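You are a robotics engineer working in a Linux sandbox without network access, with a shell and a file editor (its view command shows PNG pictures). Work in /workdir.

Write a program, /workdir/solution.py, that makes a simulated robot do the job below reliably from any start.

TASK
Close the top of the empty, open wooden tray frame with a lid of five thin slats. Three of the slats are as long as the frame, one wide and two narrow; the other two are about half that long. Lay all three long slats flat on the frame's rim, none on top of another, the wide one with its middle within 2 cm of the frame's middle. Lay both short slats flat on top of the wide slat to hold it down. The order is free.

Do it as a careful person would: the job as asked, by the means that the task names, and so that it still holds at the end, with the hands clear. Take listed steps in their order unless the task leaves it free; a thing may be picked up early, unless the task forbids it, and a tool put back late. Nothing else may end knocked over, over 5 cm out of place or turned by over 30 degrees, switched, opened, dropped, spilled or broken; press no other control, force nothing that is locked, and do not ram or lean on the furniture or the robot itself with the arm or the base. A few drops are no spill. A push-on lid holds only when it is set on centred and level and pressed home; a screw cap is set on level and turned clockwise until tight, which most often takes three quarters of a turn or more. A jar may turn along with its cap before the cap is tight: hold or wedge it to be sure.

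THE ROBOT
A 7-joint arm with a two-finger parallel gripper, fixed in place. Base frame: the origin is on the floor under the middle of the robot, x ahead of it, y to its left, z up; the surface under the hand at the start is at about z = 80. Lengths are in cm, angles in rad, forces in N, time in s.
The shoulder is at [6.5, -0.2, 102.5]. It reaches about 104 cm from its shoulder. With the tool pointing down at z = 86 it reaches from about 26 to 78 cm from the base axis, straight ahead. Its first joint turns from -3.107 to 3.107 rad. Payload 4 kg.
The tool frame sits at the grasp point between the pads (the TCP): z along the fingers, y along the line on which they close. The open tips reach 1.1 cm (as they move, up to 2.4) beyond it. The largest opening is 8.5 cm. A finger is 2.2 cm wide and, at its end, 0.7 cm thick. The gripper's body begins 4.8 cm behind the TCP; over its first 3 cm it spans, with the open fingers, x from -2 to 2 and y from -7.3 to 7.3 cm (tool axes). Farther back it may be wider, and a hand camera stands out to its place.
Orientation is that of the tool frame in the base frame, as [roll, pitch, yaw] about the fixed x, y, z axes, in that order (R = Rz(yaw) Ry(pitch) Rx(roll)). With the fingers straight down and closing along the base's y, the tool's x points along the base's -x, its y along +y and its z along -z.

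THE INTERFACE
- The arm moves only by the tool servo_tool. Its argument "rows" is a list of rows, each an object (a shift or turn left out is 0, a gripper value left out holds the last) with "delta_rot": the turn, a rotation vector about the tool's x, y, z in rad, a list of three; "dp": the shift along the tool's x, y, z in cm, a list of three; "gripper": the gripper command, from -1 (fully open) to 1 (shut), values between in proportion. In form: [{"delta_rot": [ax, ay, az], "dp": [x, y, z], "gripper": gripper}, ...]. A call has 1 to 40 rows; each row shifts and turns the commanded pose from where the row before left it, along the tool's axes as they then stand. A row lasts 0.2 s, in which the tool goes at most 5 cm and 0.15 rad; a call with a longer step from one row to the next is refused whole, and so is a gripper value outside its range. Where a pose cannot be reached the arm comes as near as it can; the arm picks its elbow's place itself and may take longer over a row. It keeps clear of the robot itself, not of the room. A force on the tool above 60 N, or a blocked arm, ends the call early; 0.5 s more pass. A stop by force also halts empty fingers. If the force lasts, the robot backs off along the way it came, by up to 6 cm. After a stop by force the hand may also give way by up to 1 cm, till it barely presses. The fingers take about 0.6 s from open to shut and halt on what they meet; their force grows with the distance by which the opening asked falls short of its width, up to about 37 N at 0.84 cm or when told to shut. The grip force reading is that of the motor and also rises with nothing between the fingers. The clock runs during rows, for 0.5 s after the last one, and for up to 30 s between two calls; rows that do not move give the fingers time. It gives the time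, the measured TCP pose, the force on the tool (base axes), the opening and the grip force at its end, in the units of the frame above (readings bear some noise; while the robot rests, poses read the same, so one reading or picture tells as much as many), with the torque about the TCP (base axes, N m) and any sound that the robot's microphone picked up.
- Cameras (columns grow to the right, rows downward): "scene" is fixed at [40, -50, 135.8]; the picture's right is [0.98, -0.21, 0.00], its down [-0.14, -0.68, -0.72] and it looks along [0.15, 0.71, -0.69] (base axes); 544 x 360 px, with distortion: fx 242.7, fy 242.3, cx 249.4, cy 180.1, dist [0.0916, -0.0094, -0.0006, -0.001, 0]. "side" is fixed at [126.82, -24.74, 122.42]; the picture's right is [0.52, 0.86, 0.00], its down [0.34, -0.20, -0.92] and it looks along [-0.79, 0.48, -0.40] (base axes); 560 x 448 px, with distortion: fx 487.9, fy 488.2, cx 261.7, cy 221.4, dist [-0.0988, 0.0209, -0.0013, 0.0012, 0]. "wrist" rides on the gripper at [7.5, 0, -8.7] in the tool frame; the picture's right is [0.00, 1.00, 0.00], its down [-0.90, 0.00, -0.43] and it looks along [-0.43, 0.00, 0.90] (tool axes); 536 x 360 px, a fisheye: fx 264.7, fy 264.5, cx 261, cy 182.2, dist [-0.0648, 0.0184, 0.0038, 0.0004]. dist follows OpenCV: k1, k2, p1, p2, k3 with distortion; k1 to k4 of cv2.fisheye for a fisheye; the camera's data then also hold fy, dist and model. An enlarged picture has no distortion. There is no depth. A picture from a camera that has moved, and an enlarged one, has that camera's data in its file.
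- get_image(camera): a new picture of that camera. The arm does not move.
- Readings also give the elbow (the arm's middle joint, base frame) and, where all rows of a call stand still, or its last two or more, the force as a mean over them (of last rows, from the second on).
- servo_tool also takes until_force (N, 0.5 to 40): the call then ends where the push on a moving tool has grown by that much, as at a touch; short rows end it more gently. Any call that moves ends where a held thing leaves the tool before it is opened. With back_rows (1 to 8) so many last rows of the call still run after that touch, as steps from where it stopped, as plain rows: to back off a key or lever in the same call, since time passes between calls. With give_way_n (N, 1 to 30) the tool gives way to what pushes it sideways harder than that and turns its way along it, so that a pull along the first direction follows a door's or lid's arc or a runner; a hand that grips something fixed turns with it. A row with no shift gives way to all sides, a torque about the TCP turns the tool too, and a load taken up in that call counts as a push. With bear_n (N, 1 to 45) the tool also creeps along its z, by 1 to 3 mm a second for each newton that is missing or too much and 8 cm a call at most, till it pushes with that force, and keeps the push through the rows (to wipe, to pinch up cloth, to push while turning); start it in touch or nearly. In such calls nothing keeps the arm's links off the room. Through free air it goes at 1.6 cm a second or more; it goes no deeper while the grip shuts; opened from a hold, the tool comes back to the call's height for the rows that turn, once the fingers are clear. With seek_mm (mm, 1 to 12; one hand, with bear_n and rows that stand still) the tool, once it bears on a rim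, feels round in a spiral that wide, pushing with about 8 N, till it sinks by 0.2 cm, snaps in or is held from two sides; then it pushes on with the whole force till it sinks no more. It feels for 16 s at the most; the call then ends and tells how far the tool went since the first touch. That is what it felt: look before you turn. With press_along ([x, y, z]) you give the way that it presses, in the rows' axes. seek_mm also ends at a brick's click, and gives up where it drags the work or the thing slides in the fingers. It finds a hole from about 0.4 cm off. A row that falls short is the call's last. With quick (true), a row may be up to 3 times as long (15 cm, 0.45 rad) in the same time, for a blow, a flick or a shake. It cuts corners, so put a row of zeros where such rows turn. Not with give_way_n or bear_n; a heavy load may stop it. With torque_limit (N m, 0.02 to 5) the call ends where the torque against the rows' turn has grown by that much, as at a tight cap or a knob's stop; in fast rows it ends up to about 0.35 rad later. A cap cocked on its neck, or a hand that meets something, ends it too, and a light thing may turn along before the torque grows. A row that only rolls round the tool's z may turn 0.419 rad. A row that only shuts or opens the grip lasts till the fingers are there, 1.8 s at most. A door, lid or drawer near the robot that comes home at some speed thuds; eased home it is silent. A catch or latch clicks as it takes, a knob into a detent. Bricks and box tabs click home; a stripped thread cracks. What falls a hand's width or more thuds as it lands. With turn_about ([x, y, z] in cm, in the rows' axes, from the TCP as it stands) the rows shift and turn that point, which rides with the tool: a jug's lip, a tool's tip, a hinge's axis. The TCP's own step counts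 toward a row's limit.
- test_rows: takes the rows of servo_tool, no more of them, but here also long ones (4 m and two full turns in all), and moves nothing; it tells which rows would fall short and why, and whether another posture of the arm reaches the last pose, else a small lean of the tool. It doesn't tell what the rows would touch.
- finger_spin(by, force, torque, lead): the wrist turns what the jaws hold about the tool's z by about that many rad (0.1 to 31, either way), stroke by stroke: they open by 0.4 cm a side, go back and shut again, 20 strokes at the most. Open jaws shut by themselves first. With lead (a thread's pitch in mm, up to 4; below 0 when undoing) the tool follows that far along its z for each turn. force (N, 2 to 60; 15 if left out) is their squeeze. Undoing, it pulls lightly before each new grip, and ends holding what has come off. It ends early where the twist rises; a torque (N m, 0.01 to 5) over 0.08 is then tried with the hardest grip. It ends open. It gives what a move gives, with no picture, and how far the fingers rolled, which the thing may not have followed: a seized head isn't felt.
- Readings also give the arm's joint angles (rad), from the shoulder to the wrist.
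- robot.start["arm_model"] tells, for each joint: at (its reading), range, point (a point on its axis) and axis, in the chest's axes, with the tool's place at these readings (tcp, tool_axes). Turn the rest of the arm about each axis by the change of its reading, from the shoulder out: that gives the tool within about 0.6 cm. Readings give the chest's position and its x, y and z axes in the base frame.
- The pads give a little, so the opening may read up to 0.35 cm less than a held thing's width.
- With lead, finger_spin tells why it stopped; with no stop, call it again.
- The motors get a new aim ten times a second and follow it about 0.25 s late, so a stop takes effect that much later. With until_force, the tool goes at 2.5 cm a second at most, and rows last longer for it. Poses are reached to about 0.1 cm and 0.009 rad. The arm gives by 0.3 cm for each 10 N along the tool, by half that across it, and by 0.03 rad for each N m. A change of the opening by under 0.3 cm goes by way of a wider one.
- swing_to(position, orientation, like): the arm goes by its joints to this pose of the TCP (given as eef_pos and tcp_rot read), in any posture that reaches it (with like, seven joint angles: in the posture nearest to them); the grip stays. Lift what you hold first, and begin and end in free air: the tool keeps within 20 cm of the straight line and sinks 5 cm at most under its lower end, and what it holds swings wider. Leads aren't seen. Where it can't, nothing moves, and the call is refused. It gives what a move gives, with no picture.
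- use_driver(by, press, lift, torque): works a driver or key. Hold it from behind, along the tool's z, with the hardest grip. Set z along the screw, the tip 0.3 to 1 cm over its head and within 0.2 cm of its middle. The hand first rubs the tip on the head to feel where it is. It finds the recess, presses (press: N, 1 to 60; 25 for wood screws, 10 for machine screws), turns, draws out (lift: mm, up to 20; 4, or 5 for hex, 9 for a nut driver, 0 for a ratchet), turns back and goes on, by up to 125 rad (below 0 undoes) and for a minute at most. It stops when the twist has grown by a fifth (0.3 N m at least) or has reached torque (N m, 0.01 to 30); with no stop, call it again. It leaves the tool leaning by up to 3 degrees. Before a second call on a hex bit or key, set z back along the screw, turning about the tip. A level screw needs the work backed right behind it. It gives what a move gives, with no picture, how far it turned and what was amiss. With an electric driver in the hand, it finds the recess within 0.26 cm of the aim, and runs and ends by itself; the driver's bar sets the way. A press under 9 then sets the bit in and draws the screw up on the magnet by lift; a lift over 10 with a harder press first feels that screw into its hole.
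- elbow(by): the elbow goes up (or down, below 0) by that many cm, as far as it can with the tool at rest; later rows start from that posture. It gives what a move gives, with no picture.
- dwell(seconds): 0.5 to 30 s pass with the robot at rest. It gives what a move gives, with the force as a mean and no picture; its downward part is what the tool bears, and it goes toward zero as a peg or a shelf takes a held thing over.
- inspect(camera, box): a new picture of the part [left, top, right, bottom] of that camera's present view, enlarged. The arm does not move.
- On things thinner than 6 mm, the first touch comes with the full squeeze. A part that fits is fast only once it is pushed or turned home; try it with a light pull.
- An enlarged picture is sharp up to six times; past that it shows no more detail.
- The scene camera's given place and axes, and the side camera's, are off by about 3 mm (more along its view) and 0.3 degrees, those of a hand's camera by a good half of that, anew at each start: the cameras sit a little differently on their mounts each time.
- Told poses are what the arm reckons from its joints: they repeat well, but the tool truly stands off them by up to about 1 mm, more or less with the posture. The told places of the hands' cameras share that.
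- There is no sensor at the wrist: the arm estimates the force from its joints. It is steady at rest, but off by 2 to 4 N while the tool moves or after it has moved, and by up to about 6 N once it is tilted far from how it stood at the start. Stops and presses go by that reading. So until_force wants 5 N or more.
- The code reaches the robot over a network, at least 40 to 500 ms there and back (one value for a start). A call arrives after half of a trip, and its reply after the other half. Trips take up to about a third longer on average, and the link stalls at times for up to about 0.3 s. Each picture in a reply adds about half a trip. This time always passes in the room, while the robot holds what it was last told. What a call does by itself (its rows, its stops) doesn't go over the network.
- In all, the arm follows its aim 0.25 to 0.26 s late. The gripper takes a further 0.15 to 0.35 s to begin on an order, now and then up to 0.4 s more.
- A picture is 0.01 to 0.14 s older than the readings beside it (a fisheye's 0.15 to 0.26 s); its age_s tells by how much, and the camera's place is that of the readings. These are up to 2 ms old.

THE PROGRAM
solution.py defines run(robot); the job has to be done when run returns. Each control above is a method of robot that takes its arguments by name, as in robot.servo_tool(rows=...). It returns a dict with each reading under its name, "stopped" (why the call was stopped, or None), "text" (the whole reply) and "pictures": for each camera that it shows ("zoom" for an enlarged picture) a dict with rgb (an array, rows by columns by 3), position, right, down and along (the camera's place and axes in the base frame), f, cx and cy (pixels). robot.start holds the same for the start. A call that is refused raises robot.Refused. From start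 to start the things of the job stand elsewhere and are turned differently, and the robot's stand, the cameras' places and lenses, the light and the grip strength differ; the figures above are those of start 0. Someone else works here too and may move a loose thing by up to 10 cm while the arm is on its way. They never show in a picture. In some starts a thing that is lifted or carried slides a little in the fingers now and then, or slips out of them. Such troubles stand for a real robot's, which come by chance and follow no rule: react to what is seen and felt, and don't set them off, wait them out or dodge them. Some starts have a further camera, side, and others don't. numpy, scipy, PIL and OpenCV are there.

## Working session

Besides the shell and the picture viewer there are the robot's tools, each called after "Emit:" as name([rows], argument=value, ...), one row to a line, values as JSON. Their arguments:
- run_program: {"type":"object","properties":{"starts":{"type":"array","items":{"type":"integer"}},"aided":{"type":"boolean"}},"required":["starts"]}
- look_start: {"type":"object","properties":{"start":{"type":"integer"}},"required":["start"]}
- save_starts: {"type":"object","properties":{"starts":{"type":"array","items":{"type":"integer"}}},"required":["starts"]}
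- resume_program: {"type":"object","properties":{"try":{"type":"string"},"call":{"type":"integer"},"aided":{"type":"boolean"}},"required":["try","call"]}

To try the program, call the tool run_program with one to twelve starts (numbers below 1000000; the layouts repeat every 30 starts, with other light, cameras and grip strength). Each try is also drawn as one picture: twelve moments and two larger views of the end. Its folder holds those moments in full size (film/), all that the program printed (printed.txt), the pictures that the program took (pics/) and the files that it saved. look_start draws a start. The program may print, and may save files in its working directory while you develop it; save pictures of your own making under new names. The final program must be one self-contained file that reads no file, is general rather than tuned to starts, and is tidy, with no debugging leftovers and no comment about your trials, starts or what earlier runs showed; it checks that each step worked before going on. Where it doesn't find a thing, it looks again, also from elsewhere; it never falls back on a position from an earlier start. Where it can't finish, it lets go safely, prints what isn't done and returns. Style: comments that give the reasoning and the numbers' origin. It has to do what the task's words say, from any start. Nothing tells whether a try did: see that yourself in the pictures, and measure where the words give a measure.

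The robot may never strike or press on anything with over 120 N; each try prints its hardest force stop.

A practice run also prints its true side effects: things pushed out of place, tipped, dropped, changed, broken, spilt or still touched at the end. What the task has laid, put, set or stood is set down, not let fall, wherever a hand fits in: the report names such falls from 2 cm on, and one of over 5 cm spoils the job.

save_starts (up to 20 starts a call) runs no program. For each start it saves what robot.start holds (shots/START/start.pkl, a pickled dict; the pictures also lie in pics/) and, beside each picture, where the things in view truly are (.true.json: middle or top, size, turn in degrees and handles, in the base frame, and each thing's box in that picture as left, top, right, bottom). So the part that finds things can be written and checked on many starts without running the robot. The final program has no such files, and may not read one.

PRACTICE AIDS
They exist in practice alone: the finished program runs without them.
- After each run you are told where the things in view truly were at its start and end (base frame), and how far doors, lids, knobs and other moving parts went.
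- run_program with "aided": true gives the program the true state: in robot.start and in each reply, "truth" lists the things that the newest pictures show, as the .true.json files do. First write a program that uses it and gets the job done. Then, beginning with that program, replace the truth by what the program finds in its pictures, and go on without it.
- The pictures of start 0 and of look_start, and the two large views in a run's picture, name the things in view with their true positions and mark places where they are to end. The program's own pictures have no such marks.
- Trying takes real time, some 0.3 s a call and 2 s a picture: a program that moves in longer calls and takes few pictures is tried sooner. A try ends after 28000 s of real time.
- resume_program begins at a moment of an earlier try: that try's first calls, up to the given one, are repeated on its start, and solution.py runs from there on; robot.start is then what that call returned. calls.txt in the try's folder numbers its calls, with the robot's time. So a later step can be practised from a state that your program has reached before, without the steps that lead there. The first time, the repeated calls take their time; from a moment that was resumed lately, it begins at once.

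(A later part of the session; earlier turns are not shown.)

```bash
cd /workdir && ls && wc -l src/*.py && cat src/a_geometry.py src/b_vision.py
```

```text
__pycache__
aided.py
build.sh
dev.py
feat.py
final.py
gaps.py
lay.py
mont.py
pics
pics.py
probe1.py
runs
score.py
sheet.py
shots
show.py
solution.py
src
start0
t1.py
t2.py
t3.py
t4.py
t5.py
t6.py
t7.py
t8.py
v
wrap.py
  185 src/a_geometry.py
  192 src/b_vision.py
  120 src/c_arm.py
  185 src/d_eyes.py
  199 src/e_hand.py
  195 src/f_job.py
 1076 total
import collections
import contextlib
import functools
import itertools

import cv2
import numpy as np
from scipy.optimize import linprog
from scipy.spatial import cKDTree
from scipy.spatial.transform import Rotation

# Lengths are in cm, angles in rad, forces in N.
UP = np.array([0.0, 0.0, 1.0])
X, Y = np.array([1.0, 0.0, 0.0]), np.array([0.0, 1.0, 0.0])
BENCH = 80.0  # about; the first looks at the frame correct it
OPEN = 8.5  # the gripper's largest opening
THICK = 1.2  # every board, the frame's walls included
SIZES = {"frame": (23.6, 15.0, 4.6), "wide": (23.6, 6.0, THICK),
         "narrow": (23.6, 4.6, THICK), "short": (12.6, 4.6, THICK)}


# ---------------------------------------------------------------- geometry

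def turn(vector):
    return Rotation.from_rotvec(vector).as_matrix()


def wrap(angle):
    return (angle + np.pi) % (2 * np.pi) - np.pi


def bearing(vector):
    return np.arctan2(vector[1], vector[0])


class Pose:
    """A place p and axes R (as columns)."""

    def __init__(self, p=(0, 0, 0), R=np.eye(3)):
        self.p, self.R = np.array(p, float), np.array(R, float)

    def __matmul__(self, other):
        return Pose(self.apply(other.p), self.R @ other.R)

    def apply(self, points):
        return np.asarray(points) @ self.R.T + self.p

    def inverse(self):
        return Pose(-self.p @ self.R, self.R.T)

    def shifted(self, by):
        return Pose(self.p + by, self.R)

    @property
    def slope(self):
        """The angle between its z axis and the vertical line."""
        return np.arccos(min(1.0, abs(self.R[2, 2])))

    def level(self, height):
        """The same place and direction, seen from above, but flat and at this height."""
        return Pose([*self.p[:2], height], turn(bearing(self.R[:, 0]) * UP))

    def rolled(self, angle, pivot):
        """Turned about a line along its x, through the point pivot of its own axes."""
        return self @ Pose(pivot, turn(angle * X)) @ Pose(-np.array(pivot))


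HALF_TURN = Pose(R=turn(np.pi * UP))
DOWN = np.diag([1.0, -1.0, -1.0])  # the tool's axes with the fingers down and the camera toward +x


class Thing:
    """A slat or the frame: x runs along it, z out of its top, and the pose is that of its middle."""

    def __init__(self, kind, pose):
        self.kind, self.pose, self.half = kind, pose, np.array(SIZES[kind]) / 2

    def at(self, pose):
        return Thing(self.kind, pose)

    def boxes(self):
        """Its solid parts, as (middle, half size) in its own axes."""
        if self.kind != "frame":
            return [(np.zeros(3), self.half)]
        a, b, c = self.half
        t = THICK / 2
        return [(s * np.array(middle), np.array(half)) for s in (1, -1)
                for middle, half in (((0, b - t, 0), (a, t, c)), ((a - t, 0, 0), (t, b, c)))]

    def distance(self, points):
        """The distance of points from it; below 0 inside."""
        local = self.pose.inverse().apply(points)
        gaps = [np.abs(local - middle) - half for middle, half in self.boxes()]
        return np.min([np.linalg.norm(np.maximum(g, 0), axis=-1) + np.minimum(g.max(-1), 0)
                       for g in gaps], axis=0)

    def height(self, points):
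        """The height of its top over each of the points; minus infinity where it isn't over them."""
        normal, top = self.pose.R[:, 2], self.pose.apply(self.half * UP)
        z = top[2] - (points[:, :2] - top[:2]) @ normal[:2] / normal[2]
        return np.where(self.distance(np.c_[points[:, :2], z]) < 0.01, z, -np.inf)

    def in_sight(self, points, eye, low, high, margin):
        """Whether it comes within margin of the line of sight through each point, somewhere from low to
        high above the point (the slab test)."""
        start = self.pose.inverse().apply(points)
        way = ((eye - points) / (eye - points)[:, 2:]) @ self.pose.R + 1e-9
        met = np.zeros(len(points), bool)
        for middle, half in self.boxes():
            half = half + [margin, margin, 0]
            a, b = (middle - half - start) / way, (middle + half - start) / way
            met |= np.maximum(np.minimum(a, b).max(1), low) < np.minimum(np.maximum(a, b).min(1), high)
        return met

    def outline(self, spacing=0.4):
        """The edges of its top, as (points, direction); the wood is on the left, seen from above."""
        a, b, c = self.half
        loops = [[(a, b), (-a, b), (-a, -b), (a, -b)]]
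        if self.kind == "frame":
            a, b = a - THICK, b - THICK
            loops.append([(a, b), (a, -b), (-a, -b), (-a, b)])
        edges = []
        for loop in loops:
            corners = self.pose.apply([(x, y, c) for x, y in loop])
            for p, q in zip(corners, np.roll(corners, -1, axis=0)):
                length = np.linalg.norm(q - p)
                along = np.linspace(0.3, length - 0.3, round(length / spacing))
                edges.append((p + np.outer(along, q - p) / length, (q - p) / length))
        return edges

    def body(self):
        """Points on and in it, at most 1.2 cm apart, for clearance checks."""
        axes = [np.linspace(-h, h, 2 * int(np.ceil(h / THICK)) + 1) for h in self.half]
        return self.pose.apply(np.stack(np.meshgrid(*axes), -1).reshape(-1, 3))


def clearance(points, things):
    return min((thing.distance(points).min() for thing in things), default=np.inf)


def overlaps(thing, others):
    return clearance(thing.body(), others) < -0.45


def resting(slat, others, bench):
    """The slat as it would lie if let down on the others and the bench: its underside is the plane
    that stays above them all and is lowest at its middle."""
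    # Its outermost 0.3 cm are left out, so that a small error doesn't perch it on a neighbour.
    x, y = np.meshgrid(*(np.linspace(0.3 - h, h - 0.3, round(h / 0.2)) for h in slat.half[:2]))
    points = slat.pose.apply(np.c_[x.ravel(), y.ravel(), np.full(x.size, -THICK / 2)])
    floor = np.max([np.full(len(points), bench), *(other.height(points) for other in others)], axis=0)
    middle = points.mean(0)
    plane = linprog(UP, -np.c_[(points - middle)[:, :2], np.ones(len(points))], -floor, bounds=(None, None)).x
    normal = np.array([-plane[0], -plane[1], 1]) / np.hypot(np.hypot(*plane[:2]), 1)
    across = np.cross(normal, slat.pose.R[:, 0])
    across /= np.linalg.norm(across)
    return slat.at(Pose([*middle[:2], plane[2]] + normal * THICK / 2, np.c_[np.cross(across, normal), across, normal]))


def tip_reach(opening):
    """How far the fingertips stand beyond the TCP: the pads swing on 5.71 cm links, from 1.1 cm
    when open to 2.4 cm when shut."""
    return min(2.42, np.sqrt(5.71 ** 2 - (opening / 2 - 0.49) ** 2) - 3.22)


def finger_sections(opening):
    """One finger from its tip up, as (half width along x, inner y, outer y, z) in the tool frame.
    The pad is 0.7 thick, with its backing 1.35; the knuckle bulges out 4.3 cm above the tip."""
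    y, z = opening / 2, tip_reach(opening)
    return np.array([(1.1, y, y + 0.7, z), (1.1, y, y + 1.35, z - 0.6), (1.1, y, y + 1.5, z - 3.3),
                     (1.5, y, y + 3.2, z - 4.3), (2.0, y * 0.4, 7.2, -7.5)])


@functools.lru_cache
def hand_points(opening):
    """Points on the fingers, the palm and what stands out from it (the camera), in the tool frame."""
    points = []
    sections = finger_sections(opening)
    for low, high in zip(sections, sections[1:]):
        for x, inner, outer, z in np.linspace(low, high, int(np.ceil((low[3] - high[3]) / 0.8)) + 1):
            across = np.linspace(inner, outer, 3)
            points += itertools.product((-x, 0, x), (*across, *-across), [z])
    points += itertools.product((-2, 2), (-2, 0, 2), [-4.8])
    points += itertools.product((-5.6, -3.8, 6.3, 8, 9.7), (-1.5, 1.5), (-8, -11))
    return np.array(points)


# ---------------------------------------------------------------- vision
# The slats have nearly the bench's colour, but their tops are brighter than what lies just beside
# them, along straight lines of known length. So things are found by laying their outlines over the
# brightness gradient of the wrist camera's pictures.

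class View:
    """One picture of the wrist camera (a fisheye), without the parts that the hand and a held slat
    cover. mount is how far the camera stands off its told place, in the tool's axes."""

    def __init__(self, picture, tool, opening, mount, held=None):
        self.picture, self.tool, self.eye = picture, tool, picture["position"] + tool.R @ mount
        self.axes = np.array([picture["right"], picture["down"], picture["along"]], float)
        # In logarithms a step is as high in dim light as in bright light.
        self.colour = np.log(picture["rgb"].astype(np.float32) + 8)
        self.grey = self.colour.mean(2)
        self.valid = self._uncovered(tool, opening, held)
        self._fields = {}

    def project(self, points):
        local = (points - self.eye) @ self.axes.T
        radius = np.hypot(local[..., 0], local[..., 1]) + 1e-9
        angle = np.minimum(np.arctan2(radius, local[..., 2]), 1.5)
        k, a2 = self.picture["dist"], angle ** 2
        scale = angle * (1 + a2 * (k[0] + a2 * (k[1] + a2 * (k[2] + a2 * k[3])))) / radius
        focal = np.array([self.picture["f"], self.picture["fy"]])
        return local[..., :2] * scale[..., None] * focal + [self.picture["cx"], self.picture["cy"]]

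    def _uncovered(self, tool, opening, held):
        mask = np.zeros(self.grey.shape, np.uint8)
        centre = round(self.picture["cx"]), round(self.picture["cy"])
        cv2.circle(mask, centre, round(self.picture["f"]), 1, -1)  # the lens shows about 1 rad around
        sections = finger_sections(opening)
        parts = [[(i * x, side * y, z) for x, inner, outer, z in pair for i in (1, -1) for y in (inner, outer)]
                 for pair in zip(sections, sections[1:]) for side in (1, -1)]
        parts.append(list(itertools.product((-1, 1), (-2, 0, 2), (-4.8, -7.5))))
        for points in [tool.apply(part) for part in parts] + ([held.body()] if held else []):
            corners = self.project(points).round().astype(np.int32)
            cv2.fillConvexPoly(mask, cv2.convexHull(corners), 0)
        return cv2.erode(mask, np.ones((9, 9), np.uint8), borderValue=0).astype(np.float32)

    def sample(self, image, points):
        """The image's values at an array of rows by columns of 3D points."""
        return cv2.remap(image, self.project(points).astype(np.float32), None, cv2.INTER_LINEAR)

    def field(self, blur):
        if blur not in self._fields:
            self._fields[blur] = np.dstack([*soft_gradient(self.grey, self.valid, blur), self.valid])
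        return self._fields[blur]

    def steps(self, points, directions, blur):
        """For edge points: how clearly the picture is brighter to their left (-1 to 1), and whether
        they are in view."""
        pixels = self.project(points)
        along = self.project(points + 0.1 * directions) - pixels
        along /= np.linalg.norm(along, axis=-1, keepdims=True) + 1e-9
        found = cv2.remap(self.field(blur), pixels.astype(np.float32), None, cv2.INTER_LINEAR)
        return found[..., 0] * along[..., 1] - found[..., 1] * along[..., 0], found[..., 2]

    def plan(self, image, centre, radius, cell):
        """The image as a map of the level plane through centre (x along the columns), and its points."""
        ticks = np.arange(-radius, radius, cell)
        x, y = np.meshgrid(ticks, ticks)
        points = centre + np.dstack([x, y, 0 * x])
        return self.sample(image, points), points

    def litter(self, centre, things):
        """Points on the bench around centre whose hue is not the bench's: leaves, a pencil."""
        maps, points = self.plan(np.dstack([self.colour, self.valid]), centre, 20, 0.25)
        bare = maps[..., 3] > 0.99
        for thing in things:
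            bare &= ~thing.in_sight(points.reshape(-1, 3), self.eye, 0, 20, 0.7).reshape(bare.shape)
        red, green, blue = cv2.split(cv2.GaussianBlur(maps[..., :3], (0, 0), 1.0))
        hue = np.dstack([red - blue, green - (red + blue) / 2])
        hue -= np.median(hue[bare], axis=0)
        # 1.5 median deviations are one standard deviation; four of these stand out from the mottling.
        odd = bare & (np.linalg.norm(hue / (1.5 * np.median(np.abs(hue[bare]), axis=0)), axis=-1) > 4)
        return points[cv2.morphologyEx(odd.astype(np.uint8), cv2.MORPH_OPEN, np.ones((2, 2))) > 0]


def soft_gradient(grey, valid, blur):
    """The gradient, levelling off at 1 where it is well above the picture's usual mottling."""
    smooth = cv2.GaussianBlur(grey, (0, 0), blur)
    gx, gy = cv2.Sobel(smooth, cv2.CV_32F, 1, 0), cv2.Sobel(smooth, cv2.CV_32F, 0, 1)
    size = np.hypot(gx, gy)
    usual = np.median(size[valid > 0.99]) if (valid > 0.99).any() else 1.0
    scale = (valid > 0.99) / np.hypot(size, 2 * usual + 1e-6)
    return (gx * scale).astype(np.float32), (gy * scale).astype(np.float32)


# How well things fit at their poses: the number of sides in view, their mean step (0.8 to 0.9 on a slat,
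# under 0.5 on bare bench), that of the weakest one, and both in one figure.
Match = collections.namedtuple("Match", "things sides mean weakest rank")


class Fit:
    """Lays the outline of things, as one rigid body, over views. Poses are tried as changes: a shift and
    a turn (six numbers) in the axes of the first thing. An edge tells nothing where it is hidden, where it
    meets a neighbour in a seam, or where a slat lies behind it too far down to be in its shadow."""

    def __init__(self, things, views, others=()):
        self.things, self.origin, self.views = things, things[0].pose, views
        edges = [(thing, *edge) for thing in things for edge in thing.outline()]
        points = np.vstack([p for _, p, _ in edges])
        self.points = self.origin.inverse().apply(points)
        self.directions = np.vstack([np.tile(d, (len(p), 1)) for _, p, d in edges]) @ self.origin.R
        side = np.concatenate([np.full(len(p), i) for i, (_, p, _) in enumerate(edges)])
        self.sides = (side[:, None] == np.arange(len(edges))).astype(np.float32)
        owners = np.array([owner for owner, p, _ in edges for _ in p])
        self.telling = np.ones((len(views), len(points)), bool)
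        for thing in (*things, *others):
            foreign = owners != thing
            self.telling &= ~(foreign & (thing.distance(points) < 0.5))
            for telling, view in zip(self.telling, views):
                telling &= ~(foreign & thing.in_sight(points, view.eye, 0.4, 20, 0.2))
                if thing.kind != "frame":
                    telling &= ~(foreign & thing.in_sight(points, view.eye, -20, -2.6, 0.2))

    def measure(self, changes, blur):
        """For each change: every side's mean step, and how many of its points are in view."""
        axes = (self.origin.R @ turn(changes[:, 3:])).transpose(0, 2, 1)
        points = self.points @ axes + self.origin.apply(changes[:, None, :3])
        directions = self.directions @ axes
        total, count = 0, 0
        for view, telling in zip(self.views, self.telling):
            step, seen = view.steps(points, directions, blur)
            total, count = total + (step * telling) @ self.sides, count + (seen * telling) @ self.sides
        # A side that is hardly in view counts as middling, neither for a pose nor against it.
        return (total + 2 * 0.3) / (count + 2), count

    def match(self, change, blur=1.0):
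        shift = self.origin @ Pose(change[:3], turn(change[3:])) @ self.origin.inverse()
        things = [thing.at(shift @ thing.pose) for thing in self.things]
        means, counts = (values[0] for values in self.measure(change[None], blur))
        shown = counts >= 5
        if shown.sum() < 2:
            return Match(things, 0, 0, 0, 0)
        mean, weakest = np.average(means[shown], weights=np.sqrt(counts[shown])), means[shown].min()
        return Match(things, shown.sum(), mean, weakest, mean + 0.3 * weakest)

    def best(self, spread, tries=200, blurs=(3.0, 2.0, 1.0)):
        """The best match nearby, by the cross-entropy method from coarse to fine. spread is how far each
        of the six numbers may be off; a slight pull keeps those that the views leave open where they are."""
        spread = np.array(spread, float)
        free = spread > 0
        # The root of a side's length as its weight leaves the short ends a fair say.
        weights = np.sqrt(self.sides.T @ np.mean(self.telling, axis=0))
        weights /= weights.sum() + 1e-9
        rng = np.random.default_rng(0)
        mean, cover = np.zeros(free.sum()), np.eye(free.sum())
        for blur in np.repeat(blurs, 4):
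            draws = rng.multivariate_normal(mean, cover, tries)
            draws[0], draws[1] = mean, 0
            changes = np.zeros((tries, 6))
            changes[:, free] = draws * spread[free]
            scores = self.measure(changes, blur)[0] @ weights - 0.004 * (draws ** 2).sum(1)
            order = np.argsort(-scores)[:max(12, tries // 16)]
            mean = draws[order[:4]].mean(0)
            cover = 0.2 * cover + 0.8 * (draws[order] - mean).T @ (draws[order] - mean) / len(order)
        return self.match(changes[order[0]], blurs[-1])


def flat_matches(view, things, centre, radius, count):
    """Where, within radius of centre, the outline of level things would fit the view best: poses of
    the first one, at the height that it has."""
    cell = 0.3
    origin = things[0].pose
    top = max(thing.pose.p[2] + thing.half[2] for thing in things)
    edges = [edge for thing in things for edge in thing.outline(cell)]
    points = np.vstack([p for p, _ in edges]) - origin.p
    inward = np.vstack([np.tile(np.cross(UP, d) / np.sqrt(len(p)), (len(p), 1)) for p, d in edges])
    size = int(np.linalg.norm(points[:, :2], axis=1).max() / cell) + 2
    maps, places = view.plan(np.dstack([view.grey, view.valid]), np.array([*centre[:2], top]),
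                             radius + size * cell, cell)
    gradient = soft_gradient(maps[..., 0], maps[..., 1], 1.0)
    best, best_angle = np.full(maps.shape[:2], -np.inf), np.zeros(maps.shape[:2])
    for angle in np.radians(np.arange(0, 180 if len(things) == 1 else 360, 2.5)):
        R = turn(angle * UP)
        columns, rows = ((points @ R.T)[:, :2] / cell + size).round().astype(int).T
        response = 0
        for axis in (0, 1):
            kernel = np.zeros((2 * size + 1, 2 * size + 1), np.float32)
            np.add.at(kernel, (rows, columns), inward @ R[axis])
            response = response + cv2.filter2D(gradient[axis], -1, kernel, borderType=cv2.BORDER_CONSTANT)
        best_angle[response > best] = angle
        best = np.maximum(best, response)
    peaks = (best == cv2.dilate(best, np.ones((7, 7)))) & (best > 0)
    peaks &= np.linalg.norm(places[..., :2] - centre[:2], axis=-1) < radius
    order = np.argsort(-best[peaks])[:count]
    return [Pose([*place[:2], origin.p[2]], turn(angle * UP) @ origin.R)
            for place, angle in zip(places[peaks][order], best_angle[peaks][order])]
```

```bash
cd /workdir && cat src/c_arm.py src/d_eyes.py
```

```text
# ---------------------------------------------------------------- the arm

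class Setback(Exception):
    """A step did not work; the job looks again and goes on."""


class Stuck(Exception):
    """The job cannot be finished."""


class Arm:
    """Moves the tool on paths that are straight in six polar numbers about the shoulder: distance,
    azimuth, height, heading (of the tool's x, from straight outward) and two for the lean. On such
    paths the arm stays within its reach and its last joint, which follows the heading, within its range."""

    WRIST = 31.0  # from the TCP back to where the wrist's axes meet
    REACH = 72.0  # from the shoulder to that point; upper arm and forearm together are 73.5 long
    HEADING = 2.5  # the last joint turns 3.05 either way

    def __init__(self, robot):
        self.robot, start = robot, robot.start
        first, second = start["arm_model"]["point"][:2]
        self.shoulder = start["chest position"] + np.array([*first[:2], second[2]]) @ start["chest axes"]
        self._read(start)
        self.aim = self.pose  # the commanded pose, from which the next rows count

    def _read(self, reply):
        self.pose = Pose(reply["eef_pos"], Rotation.from_euler("xyz", reply["tcp_rot"]).as_matrix())
        self.opening, self.last_joint = reply["width"], reply["joint angles"][6]
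        self.lost = "left the tool" in (reply["stopped"] or "")

    def split(self, pose):
        fingers, outward = pose.R[:, 2], pose.p - self.shoulder
        axis = np.array([fingers[1], -fingers[0], 0])
        lean = axis / np.sinc(np.arccos(np.clip(-fingers[2], -1, 1)) / np.pi)
        azimuth = bearing(outward)
        heading = wrap(bearing(turn(-lean) @ pose.R[:, 0]) - azimuth)
        return np.array([np.hypot(*outward[:2]), azimuth, pose.p[2], heading, *(lean @ turn(azimuth * UP))[:2]])

    def join(self, numbers):
        distance, azimuth, height, heading, *lean = numbers
        around = turn(azimuth * UP)
        return Pose([*(self.shoulder + distance * around[:, 0])[:2], height],
                    around @ turn([*lean, 0]) @ turn(heading * UP) @ DOWN)

    def heading(self, pose):
        return self.split(pose)[3]

    def stretch(self, pose):
        return np.linalg.norm(pose.p - self.WRIST * pose.R[:, 2] - self.shoulder)

    def reaches(self, pose):
        # With the elbow bent to its stop the wrist is 26 from the shoulder.
        return 27 < self.stretch(pose) < self.REACH and abs(self.heading(pose)) < self.HEADING

    def drawn_in(self, pose):
        """The pose, brought toward the robot as far as the reach demands."""
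        inward = (self.shoulder - pose.p) * [1, 1, 0]
        for _ in range(100):
            if self.stretch(pose) < self.REACH + 0.6:
                break
            pose = pose.shifted(0.2 * inward / np.linalg.norm(inward))
        return pose

    def path(self, start, goals, step):
        """Poses from start through the goals, at most step apart and within a row's turn."""
        poses, here = [start], self.split(start)
        # Near half a turn, only the last joint tells which way round the hand has to go back.
        if abs(here[3]) > self.HEADING:
            here[3] = self.last_joint + wrap(here[3] - self.last_joint)
        for there in (self.split(self.drawn_in(goal)) for goal in goals):
            change = there - here
            length = np.linalg.norm(change[:3] * [1, max(here[0], there[0]), 1])
            angle = abs(change[1] + change[3]) + np.hypot(*change[4:]) + abs(change[1]) * 0.5
            count = int(np.ceil(max(length / step, angle / 0.13, 1)))
            poses += [self.drawn_in(self.join(numbers)) for numbers in np.linspace(here, there, count + 1)[1:]]
            here = there
        return poses

    def move(self, *goals, step=3.5, opening=None, touch=None, rest=0):
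        """Goes through the goals. With touch it stops at that push; it returns whether it was stopped."""
        poses = self.path(self.aim, goals, step)
        poses += poses[-1:] * rest
        rows = []
        for before, after in zip(poses, poses[1:]):
            change = before.inverse() @ after
            rows.append({"dp": change.p.tolist(), "delta_rot": Rotation.from_matrix(change.R).as_rotvec().tolist()})
        if opening is not None:
            rows[0]["gripper"] = float(1 - 2 * opening / OPEN)
        for first in range(0, len(rows), 40):
            reply = self.robot.servo_tool(rows=rows[first:first + 40], **({"until_force": touch} if touch else {}))
            self._read(reply)
            if reply["stopped"]:
                # After a stop the robot takes the measured pose for the commanded one.
                self.aim = self.pose
                if not touch:
                    raise Setback(reply["stopped"])
                return True
        error = poses[-1].inverse() @ self.pose
        if np.linalg.norm(error.p) > 1.0:
            self.aim = self.pose
            raise Setback("the arm fell short of a pose")
        # Taking over a part of the error keeps small differences from adding up over many calls.
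        self.aim = poses[-1] @ Pose(0.3 * error.p, turn(0.3 * Rotation.from_matrix(error.R).as_rotvec()))
        return False

    def grip(self, opening):
        self.move(self.aim, opening=opening, rest=2)

    def feel(self, goal, slack):
        """Goes gently to the goal or to a touch, and returns whether it came within slack of the goal.
        The force is only estimated, so an early stop counts once it repeats at the same place."""
        left = np.inf
        while True:
            self.move(goal, step=0.25, touch=7)
            before, left = left, np.linalg.norm(goal.p - self.pose.p)
            if left < slack or left > before - 0.2 or self.lost:
                return left < slack


# ---------------------------------------------------------------- where things are

class Scene:
    """Keeps the poses of the frame and the slats, and takes the pictures that tell them."""

    def __init__(self, robot, arm):
        self.robot, self.arm = robot, arm
        self.bench, self.mount = BENCH, np.zeros(3)
        self.frame, self.slats = None, []

    def others(self, *things):
        return [other for other in (self.frame, *self.slats) if other and other not in things]

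    def top(self, *but):
        """The height of the highest thing; before any is known, that of the finished lid."""
        return max((thing.body()[:, 2].max() for thing in self.others(*but)), default=self.bench + 7)

    def rise(self):
        """Lifts the empty hand till its tips clear everything, at first straight up and slowly."""
        arm, needed = self.arm, self.top() + 4.5 - self.arm.aim.p[2]
        if needed > 0.5:
            arm.move(arm.aim.shifted(min(needed, 2) * UP), arm.aim.shifted(needed * UP), step=1.5)

    def travel(self, goal, opening):
        """Takes the empty hand to the goal, over the top of everything."""
        self.rise()
        above = goal.shifted(max(0, self.top() + 4.5 - goal.p[2]) * UP)
        self.arm.move(above, goal, opening=opening, rest=1)

    def snap(self, held=None):
        picture = self.robot.get_image(camera="wrist")["pictures"]["wrist"]
        return View(picture, self.arm.pose, self.arm.opening, self.mount, held)

    def look_at(self, pose, height=15, heading=None):
        """From 15 cm a long slat just fills the picture's height. The hand leans where it is far out."""
        arm = self.arm
        azimuth = bearing(pose.p - arm.shoulder)
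        if heading is None:
            heading = wrap(2 * (bearing(pose.R[:, 0]) - azimuth)) / 2
        for lean in np.arange(0, 0.7, 0.07):
            axes = arm.join([0, azimuth, 0, heading, 0, -lean]).R
            tool = Pose(pose.p + axes @ [1.5, 0, -height], axes)
            if arm.reaches(tool):
                break
        self.travel(tool, OPEN)
        return self.snap()

    def survey(self, kinds, known=()):
        """Sweeps the bench from high up till it has a thing of each of the kinds, besides the known ones."""
        arm, views, guesses = self.arm, [], []
        # A view takes in the bench from 25 to 98 cm out. Four cover what lies ahead and to the left,
        # where the hand starts; the rest look between these and farther round.
        azimuths = sorted((-0.45, 0.15, 0.75, 1.35), reverse=bool(arm.split(arm.aim)[1] > 0.45))
        for azimuth in (*azimuths, 1.05, 0.45, -0.15, -1.05):
            self.travel(arm.join([44, azimuth, self.bench + 48, 0, 0, -0.45]), OPEN)
            views.append(self.snap())
            centre = arm.join([60, azimuth, self.bench, 0, 0, 0]).p
            for kind in sorted(set(kinds)):
                thing = Thing(kind, Pose([0, 0, self.bench + SIZES[kind][2] / 2]))
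                guesses += map(thing.at, flat_matches(views[-1], [thing], centre, 45, 6))
            if len(views) >= len(azimuths):
                found = self._choose(guesses, views, list(kinds), list(known))
                if len(found) == len(kinds):
                    return found
        raise Stuck("not all of these are to be seen: " + ", ".join(kinds))

    def _choose(self, guesses, views, kinds, known):
        """The guesses that fit all views best and don't overlap. The frame comes first, as its walls
        look like slats; other frames, stored out of the arm's reach, are not meant."""
        found = []
        for frames, limit in ((True, 80), (False, 95)):
            rated = []
            for guess in guesses:
                if (guess.kind == "frame") == frames and self.arm.split(guess.pose)[0] < limit:
                    fit = Fit([guess], views, known + found)
                    rated.append(fit.best([0.25, 0.25, 0, 0, 0, 0.02], tries=60, blurs=(1.5,)))
            for match in sorted(rated, key=lambda match: -match.rank):
                thing = match.things[0]
                if thing.kind in kinds and match.sides > 2 and match.rank > 0.6 and not overlaps(thing, known + found):
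                    kinds.remove(thing.kind)
                    found.append(thing)
        return found

    def calibrate(self):
        """The camera sits a few mm off its told place. Seen with the hand turned one way and the other,
        the frame seems to stand off by that much in opposite directions."""
        frame, rows, seen = self.frame, [], []
        for heading in (np.pi / 2, -np.pi / 2):
            view = self.look_at(frame.pose.shifted(3 * UP), heading=heading)
            self.follow([frame], view, exact=True)
            match = Fit([frame], [view], self.slats).best([0.2, 0.2, 0.3, 0, 0, 0.01], blurs=(1.5, 1, 1))
            rows.append(np.hstack([np.eye(3), -view.tool.R]))
            seen.append(match.things[0].pose)
        # The mount accounts for up to 0.5 cm of the difference in height; the rest is the bench's.
        rise = np.mean([pose.p[2] for pose in seen]) - frame.pose.p[2]
        rise -= np.clip(rise, -0.5, 0.5)
        rows.append([0, 0, 1, 0, 0, 0])
        values = np.hstack([seen[0].p, seen[1].p, frame.pose.p[2] + rise])
        place, mount = np.split(np.linalg.lstsq(np.vstack(rows), values, rcond=None)[0], 2)
        if np.linalg.norm(mount) > 1.0:
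            return False  # more than a mount is off: the frame was moved between the two looks
        self.bench, self.mount = self.bench + rise, self.mount + mount
        for slat in self.slats:
            slat.pose = slat.pose.shifted(rise * UP)
        skew = wrap(2 * (bearing(seen[1].R[:, 0]) - bearing(seen[0].R[:, 0]))) / 2
        frame.pose = Pose(place, turn(skew / 2 * UP) @ seen[0].R)
        return True

    def follow(self, things, view, exact=False):
        """Moves the frame and the slats on it to where the view shows them, if that is clearly elsewhere.
        Returns whether they were moved."""
        others, spread = self.others(*things), [0.4, 0.4, 0, 0, 0, 0.025]
        fit = Fit(things, [view], others)
        old, best = fit.match(np.zeros(6)), fit.best(spread)
        if best.mean < 0.7:
            for pose in flat_matches(view, things, things[0].pose.p, 13, 3):
                shift = pose @ things[0].pose.inverse()
                match = Fit([t.at(shift @ t.pose) for t in things], [view], others).best(spread)
                if match.mean > max(0.55, best.mean + 0.15):
                    best = match
        way = np.abs(best.things[0].body() - things[0].body()).max()
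        moved = exact or (way > 0.45 and best.mean > max(0.55, old.mean + 0.15))
        if moved:
            for thing, new in zip(things, best.things):
                thing.pose = new.pose
        return moved

    def _search(self, slat, view, radius):
        """Matches of the slat within radius of its place, in poses in which it can rest on the others."""
        others = self.others(slat)
        # Its middle is on the bench, half way up where it leans on the frame, on the rim, or on the lid.
        for height in self.bench + np.array([0.6, 2.9, 5.2, 6.4]):
            for pose in flat_matches(view, [slat.at(slat.pose.level(height))], slat.pose.p, radius, 3):
                thing = resting(slat.at(pose), others, self.bench)
                if abs(thing.pose.p[2] - height) < 1.6:
                    for spread in (0.8, 0.4, 0.2):
                        fit = Fit([resting(thing, others, self.bench)], [view], others)
                        match = fit.best([spread, 0.6 * spread, 0, 0, 0, 0.06 * spread], tries=120)
                        thing = match.things[0]
                    yield match

    def locate(self, slat, view, radius, enough=0.6):
        """Sets the slat's pose from the view and returns whether it was seen. Unless it is plainly where
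        it was, it is sought within radius; another place has to fit clearly better, on every side."""
        near = best = Fit([slat], [view], self.others(slat)).best([0.5, 0.4, 0, 0, 0, 0.03])
        if near.mean < 0.7 or near.weakest < 0.3:
            for match in self._search(slat, view, radius):
                if match.sides > 2 and match.mean > 0.62 and match.weakest > 0.2:
                    if match.rank > max(best.rank, near.rank + 0.1):
                        best = match
        if best.mean > enough:
            slat.pose = best.things[0].pose
        return best.mean > enough

    def update_near(self, slat, view):
        """Corrects the places of the slats that lie on the bench around this one."""
        for other in self.slats:
            if other is not slat and other.pose.p[2] < self.bench + THICK and clearance(other.body(), [slat]) < 12:
                match = Fit([other], [view], self.others(other)).best([0.5, 0.5, 0, 0, 0, 0.03])
                if match.mean > 0.7 and match.weakest > 0.3:
                    other.pose = match.things[0].pose

    def confirm(self, slat, view):
        """The small shift that brings the slat to where the view shows it, or None if it isn't there."""
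        match = Fit([slat], [view], self.others(slat)).best([0.3, 0.25, 0, 0, 0, 0.015], blurs=(4.0, 2.5, 1.5))
        pose = match.things[0].pose
        if match.mean < 0.55 or match.weakest < 0.2 or np.linalg.norm(pose.p - slat.pose.p) > 0.8:
            return None
        shift, slat.pose = pose @ slat.pose.inverse(), pose
        return shift

    def find(self, slat):
        """Looks till the slat is seen right below the hand: from higher up if it isn't there, then
        all over the bench. Returns the last view."""
        for _ in range(4):
            was = slat.pose.p
            view = self.look_at(slat.pose)
            if self.locate(slat, view, 14):
                if np.linalg.norm(slat.pose.p - was) < 3:
                    return view
            elif not self.locate(slat, self.look_at(slat.pose, 26), 22):
                slat.pose = self.survey([slat.kind], self.others(slat))[0].pose
        raise Stuck(f"a {slat.kind} slat is not to be found")
```

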